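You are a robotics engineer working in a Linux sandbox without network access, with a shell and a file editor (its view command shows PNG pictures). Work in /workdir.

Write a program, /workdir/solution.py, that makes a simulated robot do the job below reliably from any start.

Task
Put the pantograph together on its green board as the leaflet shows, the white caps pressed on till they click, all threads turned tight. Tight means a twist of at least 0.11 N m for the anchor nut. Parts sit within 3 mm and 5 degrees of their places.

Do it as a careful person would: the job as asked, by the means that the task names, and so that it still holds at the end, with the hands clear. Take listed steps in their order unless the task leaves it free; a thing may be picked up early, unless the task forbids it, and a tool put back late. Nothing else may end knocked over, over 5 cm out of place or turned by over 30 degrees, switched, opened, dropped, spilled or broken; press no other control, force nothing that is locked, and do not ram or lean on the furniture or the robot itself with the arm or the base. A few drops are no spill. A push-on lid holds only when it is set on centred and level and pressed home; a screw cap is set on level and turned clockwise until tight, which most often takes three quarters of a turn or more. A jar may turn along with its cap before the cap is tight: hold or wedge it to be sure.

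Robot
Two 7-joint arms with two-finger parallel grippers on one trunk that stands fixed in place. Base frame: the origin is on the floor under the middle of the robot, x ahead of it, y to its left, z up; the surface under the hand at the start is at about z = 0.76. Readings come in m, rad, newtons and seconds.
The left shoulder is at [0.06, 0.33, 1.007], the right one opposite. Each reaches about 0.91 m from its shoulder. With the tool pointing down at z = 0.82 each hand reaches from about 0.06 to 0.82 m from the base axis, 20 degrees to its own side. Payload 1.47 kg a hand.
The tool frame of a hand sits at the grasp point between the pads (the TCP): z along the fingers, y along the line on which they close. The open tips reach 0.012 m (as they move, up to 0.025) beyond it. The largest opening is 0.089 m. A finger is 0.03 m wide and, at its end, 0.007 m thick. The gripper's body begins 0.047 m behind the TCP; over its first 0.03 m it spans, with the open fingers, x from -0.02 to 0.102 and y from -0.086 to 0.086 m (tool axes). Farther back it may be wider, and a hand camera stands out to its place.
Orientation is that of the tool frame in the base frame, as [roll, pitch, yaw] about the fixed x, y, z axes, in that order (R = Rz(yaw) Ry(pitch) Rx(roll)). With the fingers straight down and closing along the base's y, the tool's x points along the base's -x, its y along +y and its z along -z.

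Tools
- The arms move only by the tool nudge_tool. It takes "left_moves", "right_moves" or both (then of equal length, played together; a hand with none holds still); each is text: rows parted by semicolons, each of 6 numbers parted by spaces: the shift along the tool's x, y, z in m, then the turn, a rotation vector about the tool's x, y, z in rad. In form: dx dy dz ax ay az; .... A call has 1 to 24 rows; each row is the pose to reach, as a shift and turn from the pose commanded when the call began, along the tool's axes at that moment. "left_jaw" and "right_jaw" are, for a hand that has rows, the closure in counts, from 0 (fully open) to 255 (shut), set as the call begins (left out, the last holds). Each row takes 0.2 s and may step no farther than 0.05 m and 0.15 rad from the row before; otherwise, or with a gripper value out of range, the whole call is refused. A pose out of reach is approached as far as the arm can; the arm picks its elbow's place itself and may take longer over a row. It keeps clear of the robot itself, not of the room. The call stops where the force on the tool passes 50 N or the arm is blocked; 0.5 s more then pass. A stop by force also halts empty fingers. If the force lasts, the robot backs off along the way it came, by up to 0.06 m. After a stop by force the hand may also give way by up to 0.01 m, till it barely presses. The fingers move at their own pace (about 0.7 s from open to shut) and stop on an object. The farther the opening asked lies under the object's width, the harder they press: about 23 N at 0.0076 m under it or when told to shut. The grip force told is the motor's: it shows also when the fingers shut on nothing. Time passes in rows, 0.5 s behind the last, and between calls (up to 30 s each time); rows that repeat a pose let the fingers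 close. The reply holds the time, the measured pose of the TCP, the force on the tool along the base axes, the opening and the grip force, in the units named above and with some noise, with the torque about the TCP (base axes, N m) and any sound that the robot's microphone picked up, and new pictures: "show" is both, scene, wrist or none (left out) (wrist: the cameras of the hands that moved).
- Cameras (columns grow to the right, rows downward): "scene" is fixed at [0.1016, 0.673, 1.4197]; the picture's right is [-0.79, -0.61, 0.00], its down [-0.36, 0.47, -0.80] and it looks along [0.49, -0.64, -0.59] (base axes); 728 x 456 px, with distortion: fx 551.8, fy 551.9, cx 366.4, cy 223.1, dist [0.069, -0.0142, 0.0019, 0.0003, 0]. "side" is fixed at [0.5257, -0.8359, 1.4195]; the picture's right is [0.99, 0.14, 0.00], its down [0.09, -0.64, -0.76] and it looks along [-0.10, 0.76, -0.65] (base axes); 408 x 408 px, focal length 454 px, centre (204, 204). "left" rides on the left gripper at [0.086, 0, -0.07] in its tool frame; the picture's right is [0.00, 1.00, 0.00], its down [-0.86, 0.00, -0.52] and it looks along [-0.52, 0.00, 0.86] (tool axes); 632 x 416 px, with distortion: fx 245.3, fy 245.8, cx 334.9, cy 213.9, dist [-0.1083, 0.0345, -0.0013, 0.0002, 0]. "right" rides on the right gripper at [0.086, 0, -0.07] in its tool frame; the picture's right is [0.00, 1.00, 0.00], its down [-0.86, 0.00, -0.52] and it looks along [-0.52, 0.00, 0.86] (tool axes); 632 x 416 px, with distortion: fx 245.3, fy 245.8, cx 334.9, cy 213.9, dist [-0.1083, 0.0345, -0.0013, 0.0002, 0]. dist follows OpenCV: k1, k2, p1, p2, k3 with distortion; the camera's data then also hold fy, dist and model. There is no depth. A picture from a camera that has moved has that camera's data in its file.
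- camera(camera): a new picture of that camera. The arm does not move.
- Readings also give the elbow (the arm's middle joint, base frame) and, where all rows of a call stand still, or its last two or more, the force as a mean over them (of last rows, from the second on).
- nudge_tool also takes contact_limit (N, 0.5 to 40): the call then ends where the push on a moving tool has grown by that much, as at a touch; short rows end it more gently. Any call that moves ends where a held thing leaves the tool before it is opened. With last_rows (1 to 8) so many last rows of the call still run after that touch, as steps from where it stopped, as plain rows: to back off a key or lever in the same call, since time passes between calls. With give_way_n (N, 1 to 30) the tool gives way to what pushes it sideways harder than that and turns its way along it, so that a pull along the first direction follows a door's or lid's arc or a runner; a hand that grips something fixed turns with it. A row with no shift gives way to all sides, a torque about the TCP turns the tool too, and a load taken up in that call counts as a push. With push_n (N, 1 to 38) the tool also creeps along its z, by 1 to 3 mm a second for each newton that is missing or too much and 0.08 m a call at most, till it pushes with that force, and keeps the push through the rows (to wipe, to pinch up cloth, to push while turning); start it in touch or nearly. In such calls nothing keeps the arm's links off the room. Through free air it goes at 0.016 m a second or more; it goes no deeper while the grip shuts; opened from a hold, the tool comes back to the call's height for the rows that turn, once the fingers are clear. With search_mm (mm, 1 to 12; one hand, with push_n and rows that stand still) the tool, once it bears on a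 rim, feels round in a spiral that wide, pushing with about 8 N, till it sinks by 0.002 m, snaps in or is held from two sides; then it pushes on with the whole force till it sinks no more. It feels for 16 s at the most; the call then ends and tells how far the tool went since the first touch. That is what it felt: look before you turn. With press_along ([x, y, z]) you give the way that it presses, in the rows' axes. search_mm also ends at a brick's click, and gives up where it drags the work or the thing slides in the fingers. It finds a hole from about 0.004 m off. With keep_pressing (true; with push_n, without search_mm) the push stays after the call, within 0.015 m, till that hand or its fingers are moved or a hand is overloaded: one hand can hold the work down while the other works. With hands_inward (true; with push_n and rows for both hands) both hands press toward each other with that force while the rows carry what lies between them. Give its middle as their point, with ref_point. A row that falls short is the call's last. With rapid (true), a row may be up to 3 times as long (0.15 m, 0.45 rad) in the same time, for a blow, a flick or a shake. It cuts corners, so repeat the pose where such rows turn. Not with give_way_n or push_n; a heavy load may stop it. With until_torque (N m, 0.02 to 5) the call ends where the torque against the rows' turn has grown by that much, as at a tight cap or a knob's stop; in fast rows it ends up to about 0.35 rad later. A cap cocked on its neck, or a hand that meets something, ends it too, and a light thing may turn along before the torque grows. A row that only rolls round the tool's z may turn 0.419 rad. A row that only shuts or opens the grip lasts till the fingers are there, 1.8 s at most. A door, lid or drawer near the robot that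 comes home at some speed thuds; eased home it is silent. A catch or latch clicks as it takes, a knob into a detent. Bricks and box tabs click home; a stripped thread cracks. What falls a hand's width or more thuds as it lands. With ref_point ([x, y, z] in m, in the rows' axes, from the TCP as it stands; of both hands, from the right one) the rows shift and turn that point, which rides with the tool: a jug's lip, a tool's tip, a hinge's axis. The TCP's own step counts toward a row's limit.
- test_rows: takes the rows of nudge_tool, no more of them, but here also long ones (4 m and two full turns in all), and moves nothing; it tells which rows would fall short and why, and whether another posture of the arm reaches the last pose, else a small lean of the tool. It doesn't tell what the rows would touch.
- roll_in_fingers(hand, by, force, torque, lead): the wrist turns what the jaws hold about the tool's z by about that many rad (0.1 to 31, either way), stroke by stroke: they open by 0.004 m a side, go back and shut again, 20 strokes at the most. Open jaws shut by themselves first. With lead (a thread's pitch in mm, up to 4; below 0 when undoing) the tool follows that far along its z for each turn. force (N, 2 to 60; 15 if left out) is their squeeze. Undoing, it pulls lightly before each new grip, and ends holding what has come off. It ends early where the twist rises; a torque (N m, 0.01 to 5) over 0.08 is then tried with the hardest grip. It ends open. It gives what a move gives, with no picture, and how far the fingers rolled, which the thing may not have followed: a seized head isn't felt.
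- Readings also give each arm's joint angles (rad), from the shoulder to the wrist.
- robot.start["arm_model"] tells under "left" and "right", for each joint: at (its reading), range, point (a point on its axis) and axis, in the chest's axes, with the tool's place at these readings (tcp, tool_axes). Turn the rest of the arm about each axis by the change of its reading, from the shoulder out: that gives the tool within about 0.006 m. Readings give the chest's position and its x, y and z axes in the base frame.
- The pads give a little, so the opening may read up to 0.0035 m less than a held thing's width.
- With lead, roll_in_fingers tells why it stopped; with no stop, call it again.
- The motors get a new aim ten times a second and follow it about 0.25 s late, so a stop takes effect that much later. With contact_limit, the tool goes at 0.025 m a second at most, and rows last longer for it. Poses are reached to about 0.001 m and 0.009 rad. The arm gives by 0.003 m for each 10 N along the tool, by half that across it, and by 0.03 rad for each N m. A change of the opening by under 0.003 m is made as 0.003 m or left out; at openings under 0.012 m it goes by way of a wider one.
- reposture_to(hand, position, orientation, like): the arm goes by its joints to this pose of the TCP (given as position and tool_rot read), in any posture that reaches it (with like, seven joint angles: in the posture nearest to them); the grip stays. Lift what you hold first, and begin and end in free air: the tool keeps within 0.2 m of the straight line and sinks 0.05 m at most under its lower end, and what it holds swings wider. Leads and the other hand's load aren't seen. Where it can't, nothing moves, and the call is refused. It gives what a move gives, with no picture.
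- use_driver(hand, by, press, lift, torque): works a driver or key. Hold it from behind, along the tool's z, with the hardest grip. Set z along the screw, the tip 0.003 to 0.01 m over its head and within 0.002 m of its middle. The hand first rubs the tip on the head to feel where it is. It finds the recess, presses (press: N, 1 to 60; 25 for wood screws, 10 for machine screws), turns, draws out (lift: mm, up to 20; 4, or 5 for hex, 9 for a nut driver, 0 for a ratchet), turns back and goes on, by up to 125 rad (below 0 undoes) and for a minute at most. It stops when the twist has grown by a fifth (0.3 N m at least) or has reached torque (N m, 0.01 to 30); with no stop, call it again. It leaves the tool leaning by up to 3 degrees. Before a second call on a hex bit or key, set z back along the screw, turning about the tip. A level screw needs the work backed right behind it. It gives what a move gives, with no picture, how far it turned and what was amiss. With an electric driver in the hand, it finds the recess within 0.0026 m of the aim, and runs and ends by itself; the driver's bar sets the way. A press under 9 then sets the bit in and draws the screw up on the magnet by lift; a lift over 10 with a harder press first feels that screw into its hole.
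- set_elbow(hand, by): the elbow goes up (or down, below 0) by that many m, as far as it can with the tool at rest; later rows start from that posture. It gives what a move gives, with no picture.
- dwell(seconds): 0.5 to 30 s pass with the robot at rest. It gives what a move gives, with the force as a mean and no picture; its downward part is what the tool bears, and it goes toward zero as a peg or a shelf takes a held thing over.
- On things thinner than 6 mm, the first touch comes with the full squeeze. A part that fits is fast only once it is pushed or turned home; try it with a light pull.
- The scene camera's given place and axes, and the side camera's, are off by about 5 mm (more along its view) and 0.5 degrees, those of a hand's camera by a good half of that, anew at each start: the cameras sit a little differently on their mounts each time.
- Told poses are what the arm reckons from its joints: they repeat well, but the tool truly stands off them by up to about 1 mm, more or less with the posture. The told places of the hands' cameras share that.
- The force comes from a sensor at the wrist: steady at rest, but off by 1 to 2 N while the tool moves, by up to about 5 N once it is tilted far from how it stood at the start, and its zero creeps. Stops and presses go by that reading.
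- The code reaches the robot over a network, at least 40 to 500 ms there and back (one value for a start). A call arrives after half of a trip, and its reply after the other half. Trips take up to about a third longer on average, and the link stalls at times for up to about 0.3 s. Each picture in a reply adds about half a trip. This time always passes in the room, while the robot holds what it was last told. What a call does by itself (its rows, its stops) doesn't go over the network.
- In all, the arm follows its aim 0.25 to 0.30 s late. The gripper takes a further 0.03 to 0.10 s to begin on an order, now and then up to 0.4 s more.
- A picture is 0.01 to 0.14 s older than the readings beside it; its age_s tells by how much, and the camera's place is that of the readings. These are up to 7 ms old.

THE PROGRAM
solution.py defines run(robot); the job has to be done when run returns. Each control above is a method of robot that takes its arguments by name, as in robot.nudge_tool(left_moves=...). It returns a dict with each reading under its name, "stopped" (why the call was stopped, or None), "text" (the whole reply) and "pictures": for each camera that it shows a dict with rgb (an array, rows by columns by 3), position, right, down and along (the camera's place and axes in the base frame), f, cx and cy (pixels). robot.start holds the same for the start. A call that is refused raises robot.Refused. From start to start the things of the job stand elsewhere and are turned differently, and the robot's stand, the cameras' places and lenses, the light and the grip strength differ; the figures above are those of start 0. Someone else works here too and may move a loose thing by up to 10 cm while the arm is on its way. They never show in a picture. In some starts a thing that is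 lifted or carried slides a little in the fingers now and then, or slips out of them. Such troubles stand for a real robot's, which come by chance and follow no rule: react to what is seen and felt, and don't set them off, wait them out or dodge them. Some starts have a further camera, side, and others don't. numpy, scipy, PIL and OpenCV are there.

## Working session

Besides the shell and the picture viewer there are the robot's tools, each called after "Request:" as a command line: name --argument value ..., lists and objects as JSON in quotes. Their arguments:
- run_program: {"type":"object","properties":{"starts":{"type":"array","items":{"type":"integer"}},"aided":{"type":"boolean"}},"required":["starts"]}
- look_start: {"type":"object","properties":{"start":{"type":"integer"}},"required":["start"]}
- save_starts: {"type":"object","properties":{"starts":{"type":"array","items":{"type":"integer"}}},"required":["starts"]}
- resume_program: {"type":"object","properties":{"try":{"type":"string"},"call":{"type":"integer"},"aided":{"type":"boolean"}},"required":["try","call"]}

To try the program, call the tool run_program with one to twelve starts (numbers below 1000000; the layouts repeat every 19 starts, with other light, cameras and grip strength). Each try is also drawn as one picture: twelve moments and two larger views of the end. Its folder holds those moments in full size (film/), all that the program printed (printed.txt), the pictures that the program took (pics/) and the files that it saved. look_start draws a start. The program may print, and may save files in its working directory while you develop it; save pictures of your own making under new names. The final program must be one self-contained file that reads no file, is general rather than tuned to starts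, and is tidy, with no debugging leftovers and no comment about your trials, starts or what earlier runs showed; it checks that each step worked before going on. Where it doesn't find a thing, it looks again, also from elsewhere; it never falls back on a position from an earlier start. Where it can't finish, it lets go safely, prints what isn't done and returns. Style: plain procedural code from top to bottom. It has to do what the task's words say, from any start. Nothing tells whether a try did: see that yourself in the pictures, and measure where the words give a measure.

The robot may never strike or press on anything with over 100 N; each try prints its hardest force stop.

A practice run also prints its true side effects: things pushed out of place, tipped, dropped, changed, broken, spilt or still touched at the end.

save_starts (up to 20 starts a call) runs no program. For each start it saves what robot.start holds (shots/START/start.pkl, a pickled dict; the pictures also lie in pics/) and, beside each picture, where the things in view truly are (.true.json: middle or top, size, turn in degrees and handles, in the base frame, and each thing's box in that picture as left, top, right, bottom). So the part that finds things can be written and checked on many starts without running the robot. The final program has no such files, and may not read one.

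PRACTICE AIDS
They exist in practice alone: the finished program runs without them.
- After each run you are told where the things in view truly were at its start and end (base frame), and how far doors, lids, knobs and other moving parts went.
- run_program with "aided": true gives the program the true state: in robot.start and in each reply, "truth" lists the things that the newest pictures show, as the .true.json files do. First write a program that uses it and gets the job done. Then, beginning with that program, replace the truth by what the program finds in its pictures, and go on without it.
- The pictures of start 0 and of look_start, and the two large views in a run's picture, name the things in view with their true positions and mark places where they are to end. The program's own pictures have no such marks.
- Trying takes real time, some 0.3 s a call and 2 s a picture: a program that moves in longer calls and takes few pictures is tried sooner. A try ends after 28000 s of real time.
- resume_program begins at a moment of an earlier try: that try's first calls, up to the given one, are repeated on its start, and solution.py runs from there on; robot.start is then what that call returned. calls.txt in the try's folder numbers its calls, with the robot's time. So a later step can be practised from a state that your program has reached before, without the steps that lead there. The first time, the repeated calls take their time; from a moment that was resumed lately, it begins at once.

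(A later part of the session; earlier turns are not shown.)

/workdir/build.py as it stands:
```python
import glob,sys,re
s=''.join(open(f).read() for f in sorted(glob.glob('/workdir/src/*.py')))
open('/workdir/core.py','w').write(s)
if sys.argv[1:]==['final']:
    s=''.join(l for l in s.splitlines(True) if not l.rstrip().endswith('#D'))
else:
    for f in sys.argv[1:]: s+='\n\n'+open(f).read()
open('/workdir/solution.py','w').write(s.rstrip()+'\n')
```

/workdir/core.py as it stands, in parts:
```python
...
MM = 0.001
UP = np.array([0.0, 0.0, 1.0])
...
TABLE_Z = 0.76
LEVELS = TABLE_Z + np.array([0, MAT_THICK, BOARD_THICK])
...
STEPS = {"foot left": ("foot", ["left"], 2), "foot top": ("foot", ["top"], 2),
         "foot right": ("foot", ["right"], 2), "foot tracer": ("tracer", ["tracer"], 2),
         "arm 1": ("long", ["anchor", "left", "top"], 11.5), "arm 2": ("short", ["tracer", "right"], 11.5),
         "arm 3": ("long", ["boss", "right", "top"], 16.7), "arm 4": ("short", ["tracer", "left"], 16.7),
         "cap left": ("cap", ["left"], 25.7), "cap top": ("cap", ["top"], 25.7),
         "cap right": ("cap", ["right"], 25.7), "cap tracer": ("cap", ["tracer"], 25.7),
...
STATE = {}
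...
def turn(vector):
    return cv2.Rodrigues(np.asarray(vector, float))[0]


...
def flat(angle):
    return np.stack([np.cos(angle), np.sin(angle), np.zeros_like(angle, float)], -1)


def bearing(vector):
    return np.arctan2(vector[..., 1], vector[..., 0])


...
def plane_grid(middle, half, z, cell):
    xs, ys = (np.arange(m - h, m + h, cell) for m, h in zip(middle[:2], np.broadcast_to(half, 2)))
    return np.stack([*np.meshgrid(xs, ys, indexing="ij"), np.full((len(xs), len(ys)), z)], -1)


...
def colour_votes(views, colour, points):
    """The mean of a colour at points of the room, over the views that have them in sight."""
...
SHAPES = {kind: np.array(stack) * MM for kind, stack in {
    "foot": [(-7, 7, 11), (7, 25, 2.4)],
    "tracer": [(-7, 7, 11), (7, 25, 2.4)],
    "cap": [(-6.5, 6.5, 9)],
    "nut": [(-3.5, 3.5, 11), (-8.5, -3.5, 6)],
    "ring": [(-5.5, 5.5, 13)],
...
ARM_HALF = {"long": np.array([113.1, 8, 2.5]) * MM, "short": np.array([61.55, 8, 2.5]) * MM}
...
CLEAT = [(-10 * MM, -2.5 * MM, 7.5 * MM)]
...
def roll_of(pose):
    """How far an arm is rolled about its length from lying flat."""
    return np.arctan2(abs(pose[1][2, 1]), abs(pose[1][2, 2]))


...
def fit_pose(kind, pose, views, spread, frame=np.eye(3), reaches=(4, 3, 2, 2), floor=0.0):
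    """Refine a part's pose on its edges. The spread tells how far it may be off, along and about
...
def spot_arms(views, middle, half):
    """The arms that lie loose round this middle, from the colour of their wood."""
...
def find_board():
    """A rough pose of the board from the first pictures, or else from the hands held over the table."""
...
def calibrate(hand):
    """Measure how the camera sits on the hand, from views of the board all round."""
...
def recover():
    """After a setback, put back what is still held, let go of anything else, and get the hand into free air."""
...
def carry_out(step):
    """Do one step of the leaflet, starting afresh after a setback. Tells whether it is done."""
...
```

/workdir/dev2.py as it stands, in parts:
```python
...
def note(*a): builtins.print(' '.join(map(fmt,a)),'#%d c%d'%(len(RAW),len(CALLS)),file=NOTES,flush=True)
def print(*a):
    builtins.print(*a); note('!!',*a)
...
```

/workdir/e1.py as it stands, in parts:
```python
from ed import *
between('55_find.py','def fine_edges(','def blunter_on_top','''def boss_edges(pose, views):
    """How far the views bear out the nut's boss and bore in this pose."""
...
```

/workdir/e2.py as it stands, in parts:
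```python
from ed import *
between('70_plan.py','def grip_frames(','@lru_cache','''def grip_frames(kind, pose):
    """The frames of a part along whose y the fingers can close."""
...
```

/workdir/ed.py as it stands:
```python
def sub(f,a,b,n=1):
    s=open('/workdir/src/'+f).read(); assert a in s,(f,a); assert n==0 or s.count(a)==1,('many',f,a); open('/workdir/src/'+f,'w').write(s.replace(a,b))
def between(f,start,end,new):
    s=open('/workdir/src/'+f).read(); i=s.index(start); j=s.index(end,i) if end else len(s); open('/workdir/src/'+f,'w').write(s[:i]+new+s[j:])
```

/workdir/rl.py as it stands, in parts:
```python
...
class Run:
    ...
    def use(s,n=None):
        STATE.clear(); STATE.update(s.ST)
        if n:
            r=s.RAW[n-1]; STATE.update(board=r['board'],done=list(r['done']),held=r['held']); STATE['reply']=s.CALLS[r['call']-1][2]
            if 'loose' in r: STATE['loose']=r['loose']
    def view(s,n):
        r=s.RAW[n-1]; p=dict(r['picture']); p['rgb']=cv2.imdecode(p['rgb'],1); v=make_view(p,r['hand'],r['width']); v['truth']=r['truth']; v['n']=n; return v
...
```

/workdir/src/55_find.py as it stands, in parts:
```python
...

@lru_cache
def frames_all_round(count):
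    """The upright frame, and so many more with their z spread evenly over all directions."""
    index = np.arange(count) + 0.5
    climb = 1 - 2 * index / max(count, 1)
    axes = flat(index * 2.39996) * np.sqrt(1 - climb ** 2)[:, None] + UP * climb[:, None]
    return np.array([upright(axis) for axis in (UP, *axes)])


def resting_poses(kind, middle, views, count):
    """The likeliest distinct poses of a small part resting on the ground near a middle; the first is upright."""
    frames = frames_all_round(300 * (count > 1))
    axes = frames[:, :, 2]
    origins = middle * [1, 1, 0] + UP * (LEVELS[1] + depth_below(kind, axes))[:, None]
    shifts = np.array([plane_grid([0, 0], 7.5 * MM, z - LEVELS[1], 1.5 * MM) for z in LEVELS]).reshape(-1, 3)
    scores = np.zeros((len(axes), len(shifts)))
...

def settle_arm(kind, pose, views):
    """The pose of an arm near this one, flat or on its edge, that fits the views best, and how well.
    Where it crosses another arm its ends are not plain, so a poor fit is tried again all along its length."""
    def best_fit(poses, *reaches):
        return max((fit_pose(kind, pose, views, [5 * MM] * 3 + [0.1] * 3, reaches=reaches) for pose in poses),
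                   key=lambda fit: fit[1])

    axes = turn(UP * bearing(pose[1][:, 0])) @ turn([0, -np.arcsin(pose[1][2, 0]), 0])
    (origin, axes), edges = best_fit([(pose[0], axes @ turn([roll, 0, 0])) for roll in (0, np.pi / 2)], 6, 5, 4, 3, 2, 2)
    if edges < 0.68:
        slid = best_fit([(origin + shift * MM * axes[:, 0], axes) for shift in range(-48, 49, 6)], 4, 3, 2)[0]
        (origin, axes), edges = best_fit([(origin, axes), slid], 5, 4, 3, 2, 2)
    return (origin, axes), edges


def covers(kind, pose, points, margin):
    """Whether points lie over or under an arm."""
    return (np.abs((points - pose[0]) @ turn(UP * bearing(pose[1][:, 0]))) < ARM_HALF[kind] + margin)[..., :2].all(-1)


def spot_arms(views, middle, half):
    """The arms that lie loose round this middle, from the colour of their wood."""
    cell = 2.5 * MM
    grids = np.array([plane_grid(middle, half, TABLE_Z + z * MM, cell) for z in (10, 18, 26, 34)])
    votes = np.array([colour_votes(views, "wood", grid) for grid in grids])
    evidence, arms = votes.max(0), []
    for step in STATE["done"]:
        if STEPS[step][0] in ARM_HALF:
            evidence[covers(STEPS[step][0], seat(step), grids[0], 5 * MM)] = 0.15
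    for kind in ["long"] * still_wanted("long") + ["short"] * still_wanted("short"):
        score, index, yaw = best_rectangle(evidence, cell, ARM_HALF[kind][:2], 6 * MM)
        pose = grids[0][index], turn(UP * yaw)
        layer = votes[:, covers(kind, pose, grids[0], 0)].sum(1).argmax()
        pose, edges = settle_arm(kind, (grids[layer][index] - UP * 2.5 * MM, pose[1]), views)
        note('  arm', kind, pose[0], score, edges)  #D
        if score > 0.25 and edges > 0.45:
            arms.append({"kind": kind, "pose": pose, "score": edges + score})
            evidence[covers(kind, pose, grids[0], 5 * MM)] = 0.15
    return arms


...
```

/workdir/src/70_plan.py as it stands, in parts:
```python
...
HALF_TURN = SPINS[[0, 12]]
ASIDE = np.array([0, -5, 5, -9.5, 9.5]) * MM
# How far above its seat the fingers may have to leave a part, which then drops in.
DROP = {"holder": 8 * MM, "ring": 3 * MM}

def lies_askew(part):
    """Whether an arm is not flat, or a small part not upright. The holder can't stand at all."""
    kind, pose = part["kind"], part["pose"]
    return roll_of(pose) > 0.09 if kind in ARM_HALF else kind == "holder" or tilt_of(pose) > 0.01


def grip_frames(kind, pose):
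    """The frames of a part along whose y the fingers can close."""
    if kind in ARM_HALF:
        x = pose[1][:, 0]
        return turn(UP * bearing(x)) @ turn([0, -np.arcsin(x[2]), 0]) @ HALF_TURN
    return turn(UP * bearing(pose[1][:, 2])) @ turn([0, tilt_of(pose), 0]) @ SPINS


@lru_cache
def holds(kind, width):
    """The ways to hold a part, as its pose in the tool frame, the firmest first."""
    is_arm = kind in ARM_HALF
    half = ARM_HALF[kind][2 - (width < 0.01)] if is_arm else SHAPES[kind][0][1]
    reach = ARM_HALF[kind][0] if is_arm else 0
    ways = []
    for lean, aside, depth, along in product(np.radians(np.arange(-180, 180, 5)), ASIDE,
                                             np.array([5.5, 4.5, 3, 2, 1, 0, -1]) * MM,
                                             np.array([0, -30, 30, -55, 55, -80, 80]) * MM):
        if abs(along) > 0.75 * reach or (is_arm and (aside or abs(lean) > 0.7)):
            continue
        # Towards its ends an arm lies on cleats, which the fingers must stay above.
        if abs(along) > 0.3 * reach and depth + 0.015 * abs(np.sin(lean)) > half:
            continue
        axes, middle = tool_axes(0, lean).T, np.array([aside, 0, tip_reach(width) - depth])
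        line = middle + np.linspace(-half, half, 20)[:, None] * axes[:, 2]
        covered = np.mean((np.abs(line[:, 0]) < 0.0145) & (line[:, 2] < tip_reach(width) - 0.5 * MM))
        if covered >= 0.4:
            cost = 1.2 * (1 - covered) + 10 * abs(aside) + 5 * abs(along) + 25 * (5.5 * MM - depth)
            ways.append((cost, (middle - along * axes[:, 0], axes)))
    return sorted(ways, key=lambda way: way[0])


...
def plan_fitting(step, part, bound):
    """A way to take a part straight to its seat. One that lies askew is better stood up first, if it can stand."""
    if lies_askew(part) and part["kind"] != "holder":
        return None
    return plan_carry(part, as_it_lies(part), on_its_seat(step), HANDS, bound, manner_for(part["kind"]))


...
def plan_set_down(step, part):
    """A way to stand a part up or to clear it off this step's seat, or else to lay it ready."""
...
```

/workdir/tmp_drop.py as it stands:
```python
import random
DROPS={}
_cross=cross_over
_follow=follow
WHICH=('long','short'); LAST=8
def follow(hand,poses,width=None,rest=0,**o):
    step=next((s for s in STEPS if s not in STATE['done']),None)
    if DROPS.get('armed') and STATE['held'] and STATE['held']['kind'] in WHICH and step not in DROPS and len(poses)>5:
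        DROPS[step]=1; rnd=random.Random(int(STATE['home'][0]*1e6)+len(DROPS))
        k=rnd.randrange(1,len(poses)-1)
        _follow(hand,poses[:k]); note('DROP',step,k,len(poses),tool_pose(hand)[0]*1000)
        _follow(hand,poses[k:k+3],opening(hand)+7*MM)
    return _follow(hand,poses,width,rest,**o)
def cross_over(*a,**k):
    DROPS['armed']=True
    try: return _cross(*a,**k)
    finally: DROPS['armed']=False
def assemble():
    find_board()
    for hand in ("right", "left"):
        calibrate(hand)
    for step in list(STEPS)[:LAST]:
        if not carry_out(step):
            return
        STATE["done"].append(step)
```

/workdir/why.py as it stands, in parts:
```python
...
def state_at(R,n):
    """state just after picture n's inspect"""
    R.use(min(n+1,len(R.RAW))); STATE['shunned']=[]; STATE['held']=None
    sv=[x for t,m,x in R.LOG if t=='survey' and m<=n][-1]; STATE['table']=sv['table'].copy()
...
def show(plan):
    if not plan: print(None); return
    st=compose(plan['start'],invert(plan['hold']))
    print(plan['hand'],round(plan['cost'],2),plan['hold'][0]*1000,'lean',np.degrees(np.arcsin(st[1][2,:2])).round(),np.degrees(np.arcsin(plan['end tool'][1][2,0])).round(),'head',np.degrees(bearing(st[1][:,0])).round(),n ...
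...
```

```bash
cd /workdir && cat > eb.py <<'E'
from ea import *
_sa=core.settle_arm
for s,n,kind,c,yaw,pitch in ((204,200,'short',(633,181,784),25,9),(205,168,'long',(517,170,788),-18,8),(201,171,'long',(516,-56,792),28,7),(203,180,'long',(669,188,787),14,9)):
    R=Run(46,s); R.use(n); views=[v for v in (R.view(k) for k in range(n-15,n+1)) if v['width']>0.08]
    STATE['board']=[x for t,m,x in R.LOG if t=='survey' and m==n][0]['board']
    d=lambda p:(np.round(p[0]*1000,1),round(np.degrees(bearing(p[1][:,0])),1),round(np.degrees(np.arcsin(p[1][2,0])),1),round(np.degrees(roll_of(p))))
    for sg in (1,-1):
        p,e=fit_pose(kind,(np.array(c)*MM,turn(UP*np.radians(yaw))@turn([0,sg*np.radians(pitch),0])),views,[5*MM]*3+[0.1]*3,reaches=(6,5,4,3,2,2)); print(s,'from truth',d(p),round(e,2))
    def sa(k,pose,v):
        r=_sa(k,pose,v); print('   ',k,d(pose),'->',d(r[0]),round(r[1],2)); return r
    core.settle_arm=sa
    core.spot_arms(views,STATE['home'],[0.26,0.52])
E
python3 eb.py
```

```text
204 from truth (array([631.1, 180.6, 784.7]), np.float64(26.5), np.float64(-5.6), 2) 0.27
204 from truth (array([631.8, 180.9, 784.8]), np.float64(24.7), np.float64(8.7), 0) 0.64
    short (array([616. , 173.5, 775.5]), np.float64(24.6), np.float64(0.0), 0) -> (array([633.9, 180.1, 783.5]), np.float64(24.5), np.float64(8.4), 72) 0.39
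205 from truth (array([517.4, 169.3, 789.1]), np.float64(-18.1), np.float64(-7.2), 3) 0.75
205 from truth (array([517.8, 169.4, 789.2]), np.float64(-18.1), np.float64(5.6), 1) 0.23
    long (array([534.5, 164.5, 783.5]), np.float64(-19.0), np.float64(0.0), 0) -> (array([517.8, 170.7, 789.3]), np.float64(-19.1), np.float64(-6.0), 79) 0.3
    short (array([489.5, 124.5, 775.5]), np.float64(-44.2), np.float64(0.0), 0) -> (array([488.8, 124.1, 775.8]), np.float64(-43.6), np.float64(0.2), 0) 0.64
201 from truth (array([515.2, -56.6, 792.5]), np.float64(28.0), np.float64(-6.3), 5) 0.22
201 from truth (array([516.2, -56.7, 792.2]), np.float64(27.8), np.float64(6.0), 3) 0.8
    long (array([497.5, -66.5, 783.5]), np.float64(29.2), np.float64(0.0), 0) -> (array([485.9, -72.7, 788.6]), np.float64(27.8), np.float64(6.0), 3) 0.64
    short (array([507.5, 156. , 767.5]), np.float64(-7.5), np.float64(0.0), 0) -> (array([506.9, 156.7, 764.7]), np.float64(-5.4), np.float64(0.9), 16) 0.6
203 from truth (array([668.5, 187.5, 788.1]), np.float64(14.0), np.float64(-6.7), 5) 0.75
203 from truth (array([668.7, 187.9, 787.8]), np.float64(12.7), np.float64(8.0), 3) 0.17
    long (array([671. , 189. , 775.5]), np.float64(13.1), np.float64(0.0), 0) -> (array([701.5, 195.3, 782.8]), np.float64(14.7), np.float64(-4.2), 3) 0.36
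    short (array([721. , 201.5, 775.5]), np.float64(13.1), np.float64(0.0), 0) -> (array([718.1, 199.9, 782.2]), np.float64(14.0), np.float64(-6.9), 7) 0.53
```

```bash
cd /workdir && python3 - <<'E'
from ed import *
between('55_find.py','def settle_arm(','def covers(','''def settle_arm(kind, pose, views):
    """The pose of an arm near this one, flat or on its edge, that fits the views best, and how well."""
    axes = turn(UP * bearing(pose[1][:, 0])) @ turn([0, -np.arcsin(pose[1][2, 0]), 0])
    return max((fit_pose(kind, (pose[0], axes @ turn([roll, 0, 0])), views, [5 * MM] * 3 + [0.1, 0.1, 0.1],
                         reaches=(6, 5, 4, 3, 2, 2)) for roll in (0, np.pi / 2)), key=lambda fit: fit[1])


def arm_on_line(kind, pose, views):
    """An arm may lie high or low, or slope across others. Of the poses over the line of this one,
    this is the one with the most wood in it and the least round it."""
    half, (origin, axes) = ARM_HALF[kind], pose
    along = np.linspace(-1, 1, 16) * (half[0] - 3 * MM)
    marks = np.array([(x, y * MM, half[2], weight) for x in along for y, weight in ((-5, 1), (5, 1), (-12, -0.5), (12, -0.5))]
                     + [(end * (half[0] + x * MM), y * MM, half[2], weight) for end in (-1, 1) for y in (-4, 4)
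                        for x, weight in ((-3, 0.7), (3, -0.7), (8, -0.4))])
    origins = origin + plane_grid([0, 0], [48 * MM, 4.5 * MM], 0, 3 * MM).reshape(-1, 3)[::2] @ axes.T
    poses = [(place + UP * height, axes @ turn([0, pitch, 0])) for place, height, pitch
             in product(origins, np.arange(3, 40, 4) * MM, np.linspace(-0.2, 0.2, 9))]
    origins, frames = (np.array(column) for column in zip(*poses))
    votes = colour_votes(views, "wood", origins[:, None] + marks[:, :3] @ frames.transpose(0, 2, 1))
    return poses[(votes @ marks[:, 3]).argmax()]


''')
sub('55_find.py','''    votes = np.array([colour_votes(views, "wood", grid) for grid in grids])
    evidence, arms = votes.max(0), []
''','''    evidence, arms = np.max([colour_votes(views, "wood", grid) for grid in grids], 0), []
''')
sub('55_find.py','''        pose = grids[0][index], turn(UP * yaw)
        layer = votes[:, covers(kind, pose, grids[0], 0)].sum(1).argmax()
        pose, edges = settle_arm(kind, (grids[layer][index] - UP * 2.5 * MM, pose[1]), views)
''','''        line = np.r_[grids[0][index][:2], TABLE_Z], turn(UP * yaw)
        pose, edges = settle_arm(kind, arm_on_line(kind, line, views), views)
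''')
E
(python3 ea.py 46 200 201 202 203 > o1.txt &  python3 ea.py 46 204 205 206 207 > o2.txt; wait); cat o1.txt o2.txt
```

```text
200 134 MISS short [465. 290. 776.] -1.0 0 [0.774, 0.779]
203 93 MISS short [672. 341. 776.] -4.0 0 [0.774, 0.779]
203 93    false long [672.14 343.91 782.36] 1 1.36
203 127 MISS short [672. 341. 776.] -4.0 0 [0.774, 0.779]
203 127    false long [672.17 343.99 782.19] 1 1.31
203 127    false short [890.3  215.99 786.69] 80 0.88
203 161 MISS short [667. 188. 782.] 15.0 9 [0.772, 0.793]
203 180 MISS short [667. 188. 782.] 15.0 9 [0.772, 0.793]
good 64 bad 5 cpu 160 [np.float64(1.0), np.float64(1.07), np.float64(1.09), np.float64(1.12), np.float64(1.17), np.float64(1.19), np.float64(1.19), np.float64(1.19)]
good 65 bad 0 cpu 148 [np.float64(1.03), np.float64(1.05), np.float64(1.06), np.float64(1.08), np.float64(1.11), np.float64(1.12), np.float64(1.13), np.float64(1.17)]
```

```bash
cd /workdir && python3 - <<'E'
from ed import *
between('55_find.py','def arm_on_line(','def covers(','''def arm_over_line(kind, origin, axes, views):
    """An arm may lie high or low, or slope across others. Of the poses over this line on the table,
    this is the one with the most wood in it and the least round it."""
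    end = ARM_HALF[kind][0] / MM
    quarter = [(x, y, weight) for x in np.linspace(5, end - 3, 8) for y, weight in ((5, 1), (12, -0.5))]
    quarter += [(end - 3, 4, 0.7), (end + 3, 4, -0.7), (end + 8, 4, -0.4)]
    marks = np.array([(a * x, b * y, 2.5, weight) for x, y, weight in quarter for a in (-1, 1) for b in (-1, 1)])
    shifts = np.array([*product(range(-48, 49, 6), (-3, 0, 3), range(3, 40, 4))]) * MM
    origins = origin + shifts @ axes.T
    frames = axes @ np.array([turn([0, pitch, 0]) for pitch in np.linspace(-0.2, 0.2, 9)])
    points = origins[:, None, None] + marks[:, :3] * MM @ frames.transpose(0, 2, 1)
    scores = colour_votes(views, "wood", points) @ marks[:, 3]
    place, way = np.unravel_index(scores.argmax(), scores.shape)
    return origins[place], frames[way]


''')
sub('55_find.py','''        line = np.r_[grids[0][index][:2], TABLE_Z], turn(UP * yaw)
        pose, edges = settle_arm(kind, arm_on_line(kind, line, views), views)
''','''        pose = arm_over_line(kind, np.r_[grids[0][index][:2], TABLE_Z], turn(UP * yaw), views)
        pose, edges = settle_arm(kind, pose, views)
''')
between('70_plan.py','@lru_cache\ndef holds(','        axes, middle = ','''@lru_cache
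def holds(kind, width, free_below):
    """The ways to hold a part, as its pose in the tool frame, the firmest first.
    The fingers reach below an arm only within that distance of its middle."""
    is_arm = kind in ARM_HALF
    half = ARM_HALF[kind][2 - (width < 0.01)] if is_arm else SHAPES[kind][0][1]
    reach = ARM_HALF[kind][0] if is_arm else 0
    ways = []
    for lean, aside, depth, along in product(np.radians(np.arange(-180, 180, 5)), ASIDE,
                                             np.array([5.5, 4.5, 3, 2, 1, 0, -1]) * MM, ALONG):
        if abs(along) > reach or (is_arm and (aside or abs(lean) > 0.7)):
            continue
        if abs(along) >= free_below and depth + 0.015 * abs(np.sin(lean)) > half:
            continue
''')
sub('70_plan.py','''            cost = 1.2 * (1 - covered) + 10 * abs(aside) + 5 * abs(along) + 25 * (5.5 * MM - depth)
            ways.append((cost, (middle - along * axes[:, 0], axes)))
''','''            cost = 1.2 * (1 - covered) + 10 * abs(aside) + 5 * abs(along) + 25 * (5.5 * MM - depth)
            # An arm that is held by its very end is good only for being laid down elsewhere.
            ways.append((cost + 4 * (abs(along) > 0.75 * reach), (middle - along * axes[:, 0], axes)))
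''')
sub('70_plan.py','''ASIDE = np.array([0, -5, 5, -9.5, 9.5]) * MM
''','''ASIDE = np.array([0, -5, 5, -9.5, 9.5]) * MM
ALONG = np.array([0, -30, 30, -55, 55, -80, 80, -105, 105]) * MM
''')
sub('70_plan.py','''    if kind in ARM_HALF:
        width = round(2 * ARM_HALF[kind][1:] @ flat(roll_of(part["pose"]) * lies_askew(part))[:2], 3)
    else:
        width = 2 * SHAPES[kind][0][2]
    return width, [(cost, hold) for cost, hold in holds(kind, width)
''','''    if kind not in ARM_HALF:
        width, free_below = 2 * SHAPES[kind][0][2], np.inf
    elif lies_askew(part):
        width, free_below = round(2 * ARM_HALF[kind][1:] @ flat(roll_of(part["pose"]))[:2], 3), np.inf
    else:
        # There is room between its cleats. Anywhere else, an arm may lie on another one.
        on_cleats = abs(part["pose"][0][2] - LEVELS[1] + CLEAT[0][0]) < 1.8 * MM
        width, free_below = 2 * ARM_HALF[kind][1], 0.3 * ARM_HALF[kind][0] * on_cleats
    return width, [(cost, hold) for cost, hold in holds(kind, width, free_below)
''')
E
sed -i 's/holds(part\[.kind.\],w)/grips(part,None)[1]/' why.py
cat runs/04[0-3]_*/notes.txt runs/046*/notes.txt | grep "^inspect \(long\|short\)" | awk '{print $6}' | sort | uniq -c
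cat > ec.py <<'E'
from why import *
for s in (200,206,207):
    R=Run(46,s); n=R.marks('no way')[0][0]; state_at(R,n); step='arm 3'
    part=max([p for p in STATE['loose'] if p['kind']=='long'],key=merit); print(s,part['pose'][0],np.degrees([roll_of(part['pose']),np.arcsin(part['pose'][1][2,0])]))
    t=time.time(); show(plan_fitting(step,part,4)); show(plan_set_down(step,part)); print(time.time()-t)
E
python3 ec.py; python3 sim.py 0 3 7 11 2>&1 | cut -c1-250
```

```text
      5 0.762]
      5 0.763]
     22 0.769]
      3 0.772]
      1 0.773]
      1 0.774]
     10 0.775]
      8 0.776]
    116 0.777]
      1 0.778]
      2 0.782]
      1 0.783]
      2 0.784]
      1 0.788]
      2 0.789]
      1 0.78]
      1 [0.17
200 [0.47 0.26 0.77] [ 0.   -1.97]
None
left 6.13 [105.     0.    23.95] lean [-2.  0.] 0.0 head -11.0 42.0 [ 0.49 -0.04  0.77] [0. 0.] drop 0.0
1.3211281299591064
206 [0.62 0.39 0.77] [0.   0.15]
None
left 5.98 [105.     0.    23.95] lean [0. 0.] 0.0 head 5.0 -42.0 [0.65 0.18 0.77] [0. 0.] drop 0.0
1.2680771350860596
207 [0.51 0.16 0.76] [ 0.   -0.04]
None
None
2.0348007678985596
0 194s fto:[r0.5(11/10 d3)>0.66,-0.38]r1.2(0/0) ctr:[r0.6(8/15 d2)>0.58,-0.25]r0.3(0/0) nut:NOWAY[ 0.82 -0.15  0.77] hol:r2.6(55/35 d4)
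3 97s fle:[r0.7(4/20)>0.48,-0.42]r0.7(0/0) fto:r1.2(15/15) nut:[l0.7(21/10)>0.50,-0.14]l0.1(0/0) hol:[r3.1(0/0)>0.60,-0.41]r3.0(50/40 d5)
7 43s fto:r1.0(10/10) ftr:[r0.6(15/5)>0.64,-0.43]r0.7(0/0) ctr:[r1.0(18/20)>0.68,-0.44]r0.3(0/0) hol:r3.0(50/40 d5)
11 200s fto:[l0.6(19/10)>0.48,-0.12]l0.8(0/0) ftr:[r0.6(4/15)>0.53,-0.37]r0.7(0/0) a2:[l0.2(0/0 d3)>0.52,0.20]l0.6(0/0) a3:[l0.2(0/0 d3)>0.52,0.35]l0.8(0/0) cto:[r2.7(20/45 d7)>0.48,-0.28]r0.3(0/0) ctr:[r3.9(16/20 d2)>0.62,-0.39]r0.3(0/0) hol:[r2.9(0
```

```bash
cd /workdir && python3 - <<'E'
s=open('tmp_drop.py').read()
s=s.replace("WHICH=('long','short'); LAST=8","WHICH=('foot','tracer','cap','nut','holder','ring'); LAST=15")
s=s[:s.index('def assemble')]+'''class GiveUp(Exception): pass
COUNT={}
_survey=survey
def survey():
    step=next((s for s in STEPS if s not in STATE['done']),None)
    COUNT[step]=COUNT.get(step,0)+1
    if COUNT[step]>5: raise GiveUp
    return _survey()
def print(*a): note('!!',*a)
def assemble():
    find_board()
    for hand in ("right", "left"):
        calibrate(hand)
    for step in list(STEPS)[:LAST]:
        try: ok=carry_out(step)
        except GiveUp: ok=False
        if not ok:
            note('!! GAVE UP',step); builtins.print('gave up',step)
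            if STEPS[step][0] not in ('cap','nut'): return
            recover()
        STATE["done"].append(step)
'''
open('tmp_drop.py','w').write(s)
E
python3 build.py dev2.py tmp_drop.py
```

```text
(no output)
```

Request:
run_program --starts '[208,209,210,211,212,213,214,215]' --aided true

```text
start 208: the program ran to its end; ended at 3020 s after 718 calls; force stops 0; side effects: none; picture: runs/047_start208/film.png
truly, at the start (base frame, m): setting board middle [0.648, -0.033, 0.778], turned 85.0 degrees; pivot foot middle [0.714, -0.401, 0.782], turned -154.0 degrees; pivot foot middle [0.528, -0.416, 0.782], turned 129.0 degrees; pivot foot middle [0.611, -0.361, 0.782], turned 56.0 degrees; tracer foot middle [0.667, -0.369, 0.782], turned 107.0 degrees; long arm middle [0.632, 0.356, 0.776], turned -1.0 degrees; long arm middle [0.631, 0.306, 0.776], turned -1.0 degrees; short arm middle [0.631, 0.256, 0.776], turned -1.0 degrees; short arm middle [0.63, 0.206, 0.776], turned -1.0 degrees; lead holder middle [0.718, -0.325, 0.773], turned 176.0 degrees; ring weight middle [0.497, -0.317, 0.771], turned -80.0 degrees; pivot cap middle [0.603, -0.267, 0.772], turned -179.0 degrees; pivot cap middle [0.628, -0.321, 0.772], turned 22.0 degrees; pivot cap middle [0.506, -0.24, 0.772], turned 139.0 degrees; pivot cap middle [0.737, -0.231, 0.772], turned 125.0 degrees; anchor nut middle [0.477, -0.392, 0.766], turned -176.0 degrees
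truly, at the end (base frame, m): setting board middle [0.648, -0.033, 0.778], turned 85.0 degrees; pivot foot middle [0.64, -0.097, 0.783], turned -140.0 degrees; pivot foot middle [0.565, -0.026, 0.783], turned 69.0 degrees; pivot foot middle [0.651, 0.032, 0.783], turned 62.0 degrees; tracer foot middle [0.725, -0.039, 0.783], turned -115.0 degrees; long arm middle [0.651, 0.032, 0.788], turned 34.0 degrees; long arm middle [0.64, -0.097, 0.783], turned -44.0 degrees; short arm middle [0.682, -0.068, 0.788], turned 34.0 degrees; short arm middle [0.687, -0.004, 0.783], turned -44.0 degrees; lead holder middle [0.736, 0.089, 0.798], turned 17.0 degrees; ring weight middle [0.736, 0.09, 0.813], turned -112.0 degrees; pivot cap middle [0.565, -0.026, 0.798], turned -161.0 degrees; pivot cap middle [0.725, -0.039, 0.798], turned 83.0 degrees; pivot cap middle [0.651, 0.032, 0.798], turned 152.0 degrees; pivot cap middle [0.64, -0.097, 0.798], turned 64.0 degrees; anchor nut middle [0.714, -0.169, 0.792], turned -156.0 degrees

start 209: the program ran to its end; ended at 3400 s after 775 calls; force stops 0; side effects: none; picture: runs/047_start209/film.png
truly, at the start (base frame, m): setting board middle [0.588, -0.025, 0.778], turned -91.0 degrees; pivot foot middle [0.654, -0.432, 0.778], turned 52.0 degrees; pivot foot middle [0.555, -0.394, 0.782], turned -88.0 degrees; pivot foot middle [0.563, -0.325, 0.782], turned 91.0 degrees; tracer foot middle [0.695, -0.282, 0.782], turned 74.0 degrees; long arm middle [0.579, 0.363, 0.776], turned -2.0 degrees; long arm middle [0.577, 0.313, 0.776], turned -2.0 degrees; short arm middle [0.576, 0.263, 0.776], turned -2.0 degrees; short arm middle [0.575, 0.213, 0.776], turned -2.0 degrees; lead holder middle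 [0.624, -0.274, 0.773], turned 8.0 degrees; ring weight middle [0.596, -0.377, 0.771], turned 175.0 degrees; pivot cap middle [0.592, -0.213, 0.77], turned 93.0 degrees; pivot cap middle [0.448, -0.304, 0.772], turned 22.0 degrees; pivot cap middle [0.535, -0.261, 0.772], turned 90.0 degrees; pivot cap middle [0.484, -0.347, 0.772], turned 88.0 degrees; anchor nut middle [0.54, -0.209, 0.77], turned -1.0 degrees
truly, at the end (base frame, m): setting board middle [0.589, -0.025, 0.778], turned -92.0 degrees; pivot foot middle [0.59, -0.091, 0.783], turned -84.0 degrees; pivot foot middle [0.672, -0.028, 0.783], turned -109.0 degrees; pivot foot middle [0.593, 0.039, 0.783], turned 128.0 degrees; tracer foot middle [0.512, -0.024, 0.783], turned 40.0 degrees; long arm middle [0.591, -0.09, 0.788], turned 37.0 degrees; long arm middle [0.593, 0.039, 0.783], turned -41.0 degrees; short arm middle [0.553, 0.008, 0.788], turned 38.0 degrees; short arm middle [0.551, -0.057, 0.783], turned -41.0 degrees; lead holder middle [0.509, -0.153, 0.798], turned -163.0 degrees; ring weight middle [0.509, -0.152, 0.813], turned -125.0 degrees; pivot cap middle [0.593, 0.039, 0.798], turned -156.0 degrees; pivot cap middle [0.59, -0.091, 0.798], turned -29.0 degrees; pivot cap middle [0.512, -0.024, 0.798], turned 99.0 degrees; pivot cap middle [0.672, -0.028, 0.798], turned 105.0 degrees; anchor nut middle [0.515, 0.107, 0.792], turned -22.0 degrees

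start 210: the program ran to its end; ended at 3939 s after 915 calls; force stops 0; side effects: none; picture: runs/047_start210/film.png
truly, at the start (base frame, m): setting board middle [0.581, -0.076, 0.778], turned -90.0 degrees; pivot foot middle [0.636, -0.338, 0.782], turned 151.0 degrees; pivot foot middle [0.459, -0.443, 0.782], turned -30.0 degrees; pivot foot middle [0.542, -0.439, 0.782], turned 18.0 degrees; tracer foot middle [0.68, -0.412, 0.782], turned 171.0 degrees; long arm middle [0.569, 0.308, 0.776], turned 3.0 degrees; long arm middle [0.572, 0.258, 0.776], turned 3.0 degrees; short arm middle [0.574, 0.208, 0.776], turned 3.0 degrees; short arm middle [0.576, 0.158, 0.776], turned 3.0 degrees; lead holder middle [0.433, -0.317, 0.771], turned -82.0 degrees; ring weight middle [0.584, -0.293, 0.771], turned -167.0 degrees; pivot cap middle [0.511, -0.328, 0.772], turned 162.0 degrees; pivot cap middle [0.581, -0.482, 0.766], turned -101.0 degrees; pivot cap middle [0.705, -0.31, 0.772], turned -30.0 degrees; pivot cap middle [0.458, -0.263, 0.77], turned -145.0 degrees; anchor nut middle [0.58, -0.401, 0.772], turned 179.0 degrees
truly, at the end (base frame, m): setting board middle [0.581, -0.076, 0.778], turned -90.0 degrees; pivot foot middle [0.584, -0.011, 0.783], turned -172.0 degrees; pivot foot middle [0.585, -0.141, 0.783], turned 24.0 degrees; pivot foot middle [0.665, -0.075, 0.783], turned -22.0 degrees; tracer foot middle [0.505, -0.076, 0.783], turned -150.0 degrees; long arm middle [0.585, -0.141, 0.788], turned -141.0 degrees; long arm middle [0.585, -0.011, 0.783], turned -39.0 degrees; short arm middle [0.545, -0.044, 0.788], turned 39.0 degrees; short arm middle [0.545, -0.108, 0.783], turned -39.0 degrees; lead holder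 middle [0.505, -0.205, 0.798], turned 72.0 degrees; ring weight middle [0.505, -0.205, 0.813], turned 38.0 degrees; pivot cap middle [0.665, -0.075, 0.798], turned 175.0 degrees; pivot cap middle [0.505, -0.076, 0.798], turned 42.0 degrees; pivot cap middle [0.584, -0.011, 0.798], turned -2.0 degrees; pivot cap middle [0.585, -0.141, 0.798], turned 8.0 degrees; anchor nut middle [0.504, 0.054, 0.792], turned 112.0 degrees

start 211: the program ran to its end; ended at 3500 s after 795 calls; force stops 0; side effects: none; picture: runs/047_start211/film.png
truly, at the start (base frame, m): setting board middle [0.495, -0.027, 0.778], turned -88.0 degrees; pivot foot middle [0.461, -0.225, 0.782], turned 120.0 degrees; pivot foot middle [0.508, -0.228, 0.782], turned 116.0 degrees; pivot foot middle [0.525, -0.287, 0.782], turned 57.0 degrees; tracer foot middle [0.608, -0.251, 0.782], turned 149.0 degrees; long arm middle [0.531, 0.351, 0.776], turned -2.0 degrees; long arm middle [0.529, 0.301, 0.776], turned -2.0 degrees; short arm middle [0.527, 0.251, 0.776], turned -2.0 degrees; short arm middle [0.525, 0.201, 0.776], turned -2.0 degrees; lead holder middle [0.64, -0.412, 0.773], turned -109.0 degrees; ring weight middle [0.562, -0.355, 0.771], turned -84.0 degrees; pivot cap middle [0.42, -0.433, 0.766], turned 158.0 degrees; pivot cap middle [0.405, -0.29, 0.772], turned 93.0 degrees; pivot cap middle [0.568, -0.416, 0.772], turned 12.0 degrees; pivot cap middle [0.412, -0.235, 0.772], turned -155.0 degrees; anchor nut middle [0.444, -0.389, 0.772], turned -128.0 degrees
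truly, at the end (base frame, m): setting board middle [0.496, -0.027, 0.778], turned -88.0 degrees; pivot foot middle [0.497, 0.038, 0.783], turned 135.0 degrees; pivot foot middle [0.501, -0.092, 0.783], turned 167.0 degrees; pivot foot middle [0.579, -0.024, 0.783], turned 114.0 degrees; tracer foot middle [0.419, -0.029, 0.783], turned 159.0 degrees; long arm middle [0.501, -0.091, 0.788], turned 41.0 degrees; long arm middle [0.497, 0.038, 0.783], turned -37.0 degrees; short arm middle [0.458, 0.005, 0.788], turned 41.0 degrees; short arm middle [0.46, -0.061, 0.783], turned -38.0 degrees; lead holder middle [0.423, -0.158, 0.798], turned 123.0 degrees; ring weight middle [0.423, -0.158, 0.813], turned -20.0 degrees; pivot cap middle [0.501, -0.092, 0.798], turned -81.0 degrees; pivot cap middle [0.497, 0.038, 0.798], turned 126.0 degrees; pivot cap middle [0.579, -0.024, 0.798], turned 56.0 degrees; pivot cap middle [0.458, -0.158, 0.778], turned 148.0 degrees; anchor nut middle [0.415, 0.101, 0.792], turned -66.0 degrees
gave up cap tracer

start 212: the program ran to its end; ended at 3868 s after 916 calls; force stops 0; side effects: none; picture: runs/047_start212/film.png
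truly, at the start (base frame, m): setting board middle [0.58, -0.08, 0.778], turned -90.0 degrees; pivot foot middle [0.597, -0.483, 0.776], turned 166.0 degrees; pivot foot middle [0.519, -0.484, 0.776], turned -126.0 degrees; pivot foot middle [0.429, -0.352, 0.779], turned -94.0 degrees; tracer foot middle [0.567, -0.328, 0.782], turned 115.0 degrees; long arm middle [0.57, 0.301, 0.776], turned 4.0 degrees; long arm middle [0.574, 0.251, 0.776], turned 4.0 degrees; short arm middle [0.578, 0.202, 0.776], turned 4.0 degrees; short arm middle [0.582, 0.152, 0.776], turned 4.0 degrees; lead holder middle [0.584, -0.376, 0.773], turned 63.0 degrees; ring weight middle [0.678, -0.437, 0.771], turned 112.0 degrees; pivot cap middle [0.652, -0.312, 0.772], turned 112.0 degrees; pivot cap middle [0.441, -0.438, 0.772], turned -138.0 degrees; pivot cap middle [0.459, -0.29, 0.772], turned 120.0 degrees; pivot cap middle [0.533, -0.403, 0.772], turned -13.0 degrees; anchor nut middle [0.529, -0.263, 0.769], turned -119.0 degrees
truly, at the end (base frame, m): setting board middle [0.58, -0.079, 0.778], turned -90.0 degrees; pivot foot middle [0.584, -0.014, 0.783], turned -92.0 degrees; pivot foot middle [0.583, -0.144, 0.783], turned 168.0 degrees; pivot foot middle [0.663, -0.079, 0.783], turned -43.0 degrees; tracer foot middle [0.503, -0.079, 0.783], turned 164.0 degrees; long arm middle [0.583, -0.144, 0.788], turned -141.0 degrees; long arm middle [0.584, -0.014, 0.783], turned -39.0 degrees; short arm middle [0.543, -0.047, 0.788], turned 39.0 degrees; short arm middle [0.543, -0.112, 0.783], turned -39.0 degrees; lead holder middle [0.503, -0.209, 0.798], turned 34.0 degrees; ring weight middle [0.504, -0.209, 0.813], turned -171.0 degrees; pivot cap middle [0.584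, -0.014, 0.798], turned 135.0 degrees; pivot cap middle [0.663, -0.079, 0.798], turned -59.0 degrees; pivot cap middle [0.503, -0.079, 0.798], turned -107.0 degrees; pivot cap middle [0.583, -0.144, 0.798], turned 29.0 degrees; anchor nut middle [0.503, 0.051, 0.792], turned 10.0 degrees

start 213: the program ran to its end; ended at 3647 s after 894 calls; force stops 0; side effects: none; picture: runs/047_start213/film.png
truly, at the start (base frame, m): setting board middle [0.654, 0.027, 0.778], turned -89.0 degrees; pivot foot middle [0.768, -0.268, 0.782], turned -100.0 degrees; pivot foot middle [0.528, -0.266, 0.778], turned 120.0 degrees; pivot foot middle [0.611, -0.173, 0.782], turned -141.0 degrees; tracer foot middle [0.753, -0.314, 0.782], turned 104.0 degrees; long arm middle [0.651, 0.394, 0.776], turned 0.0 degrees; long arm middle [0.651, 0.344, 0.776], turned 0.0 degrees; short arm middle [0.651, 0.294, 0.776], turned 0.0 degrees; short arm middle [0.651, 0.244, 0.776], turned 0.0 degrees; lead holder middle [0.566, -0.329, 0.773], turned 34.0 degrees; ring weight middle [0.801, -0.208, 0.771], turned 61.0 degrees; pivot cap middle [0.631, -0.363, 0.772], turned 1.0 degrees; pivot cap middle [0.558, -0.182, 0.772], turned 162.0 degrees; pivot cap middle [0.645, -0.217, 0.772], turned -96.0 degrees; pivot cap middle [0.709, -0.189, 0.772], turned -137.0 degrees; anchor nut middle [0.694, -0.251, 0.772], turned -100.0 degrees
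truly, at the end (base frame, m): setting board middle [0.653, 0.027, 0.778], turned -89.0 degrees; pivot foot middle [0.655, 0.092, 0.783], turned -70.0 degrees; pivot foot middle [0.736, 0.029, 0.783], turned 133.0 degrees; pivot foot middle [0.658, -0.038, 0.783], turned -32.0 degrees; tracer foot middle [0.576, 0.025, 0.783], turned 127.0 degrees; long arm middle [0.658, -0.037, 0.788], turned 40.0 degrees; long arm middle [0.655, 0.092, 0.783], turned -38.0 degrees; short arm middle [0.617, -0.006, 0.783], turned -38.0 degrees; short arm middle [0.616, 0.059, 0.788], turned 40.0 degrees; lead holder middle [0.58, -0.104, 0.798], turned -116.0 degrees; ring weight middle [0.58, -0.104, 0.813], turned 82.0 degrees; pivot cap middle [0.576, 0.025, 0.798], turned 127.0 degrees; pivot cap middle [0.655, 0.092, 0.798], turned -173.0 degrees; pivot cap middle [0.658, -0.038, 0.798], turned 98.0 degrees; pivot cap middle [0.736, 0.029, 0.798], turned 11.0 degrees; anchor nut middle [0.573, 0.155, 0.792], turned -51.0 degrees

start 214: the program ran to its end; ended at 3149 s after 756 calls; force stops 0; side effects: none; picture: runs/047_start214/film.png
truly, at the start (base frame, m): setting board middle [0.676, -0.02, 0.778], turned -91.0 degrees; pivot foot middle [0.683, -0.245, 0.782], turned 121.0 degrees; pivot foot middle [0.694, -0.394, 0.782], turned -47.0 degrees; pivot foot middle [0.835, -0.292, 0.771], turned -90.0 degrees; tracer foot middle [0.552, -0.416, 0.782], turned 57.0 degrees; long arm middle [0.665, 0.35, 0.776], turned 5.0 degrees; long arm middle [0.669, 0.3, 0.776], turned 5.0 degrees; short arm middle [0.673, 0.251, 0.776], turned 5.0 degrees; short arm middle [0.677, 0.201, 0.776], turned 5.0 degrees; lead holder middle [0.77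, -0.343, 0.773], turned -105.0 degrees; ring weight middle [0.673, -0.335, 0.771], turned -14.0 degrees; pivot cap middle [0.82, -0.21, 0.766], turned -119.0 degrees; pivot cap middle [0.619, -0.352, 0.772], turned 97.0 degrees; pivot cap middle [0.787, -0.39, 0.772], turned -147.0 degrees; pivot cap middle [0.558, -0.359, 0.772], turned -102.0 degrees; anchor nut middle [0.581, -0.287, 0.772], turned -175.0 degrees
truly, at the end (base frame, m): setting board middle [0.676, -0.019, 0.778], turned -90.0 degrees; pivot foot middle [0.759, -0.02, 0.783], turned 137.0 degrees; pivot foot middle [0.679, 0.045, 0.783], turned -4.0 degrees; pivot foot middle [0.678, -0.085, 0.783], turned -130.0 degrees; tracer foot middle [0.599, -0.019, 0.783], turned 115.0 degrees; long arm middle [0.679, -0.085, 0.788], turned -141.0 degrees; long arm middle [0.679, 0.045, 0.783], turned -40.0 degrees; short arm middle [0.639, 0.013, 0.788], turned 39.0 degrees; short arm middle [0.638, -0.052, 0.783], turned -40.0 degrees; lead holder middle [0.598, -0.149, 0.798], turned 130.0 degrees; ring weight middle [0.599, -0.148, 0.813], turned 92.0 degrees; pivot cap middle [0.678, -0.085, 0.798], turned 172.0 degrees; pivot cap middle [0.759, -0.02, 0.798], turned 134.0 degrees; pivot cap middle [0.599, -0.019, 0.798], turned -141.0 degrees; pivot cap middle [0.679, 0.045, 0.798], turned -82.0 degrees; anchor nut middle [0.6, 0.111, 0.792], turned 7.0 degrees

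start 215: the program ran to its end; ended at 3926 s after 902 calls; force stops 0; side effects: none; picture: runs/047_start215/film.png
truly, at the start (base frame, m): setting board middle [0.534, 0.022, 0.778], turned -94.0 degrees; pivot foot middle [0.566, -0.225, 0.782], turned -91.0 degrees; pivot foot middle [0.445, -0.207, 0.782], turned 34.0 degrees; pivot foot middle [0.622, -0.366, 0.782], turned -74.0 degrees; tracer foot middle [0.466, -0.323, 0.782], turned -130.0 degrees; long arm middle [0.511, 0.405, 0.776], turned 0.0 degrees; long arm middle [0.51, 0.355, 0.776], turned 0.0 degrees; short arm middle [0.51, 0.305, 0.776], turned 0.0 degrees; short arm middle [0.51, 0.255, 0.776], turned 0.0 degrees; lead holder middle [0.584, -0.342, 0.773], turned -24.0 degrees; ring weight middle [0.396, -0.315, 0.771], turned 80.0 degrees; pivot cap middle [0.526, -0.252, 0.772], turned 113.0 degrees; pivot cap middle [0.392, -0.237, 0.772], turned 55.0 degrees; pivot cap middle [0.671, -0.253, 0.766], turned 169.0 degrees; pivot cap middle [0.565, -0.175, 0.772], turned 28.0 degrees; anchor nut middle [0.494, -0.207, 0.772], turned -172.0 degrees
truly, at the end (base frame, m): setting board middle [0.534, 0.022, 0.778], turned -94.0 degrees; pivot foot middle [0.542, 0.087, 0.783], turned -63.0 degrees; pivot foot middle [0.617, 0.017, 0.783], turned -173.0 degrees; tracer foot middle [0.458, 0.028, 0.783], turned -100.0 degrees; long arm middle [0.533, -0.042, 0.788], turned 35.0 degrees; long arm middle [0.541, 0.087, 0.783], turned -43.0 degrees; short arm middle [0.5, 0.058, 0.788], turned 35.0 degrees; short arm middle [0.495, -0.008, 0.783], turned -43.0 degrees; lead holder middle [0.449, -0.102, 0.798], turned 153.0 degrees; ring weight middle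 [0.449, -0.102, 0.813], turned 115.0 degrees; pivot cap middle [0.617, 0.017, 0.798], turned 179.0 degrees; pivot cap middle [0.542, 0.087, 0.798], turned 92.0 degrees; pivot cap middle [0.533, -0.043, 0.798], turned -157.0 degrees; pivot cap middle [0.554, -0.029, 0.797], turned 20.0 degrees; anchor nut middle [0.451, 0.14, 0.778], turned -106.0 degrees; parts board middle [0.51, 0.33, 0.767], turned -90.0 degrees
gave up cap tracer
gave up nut
```

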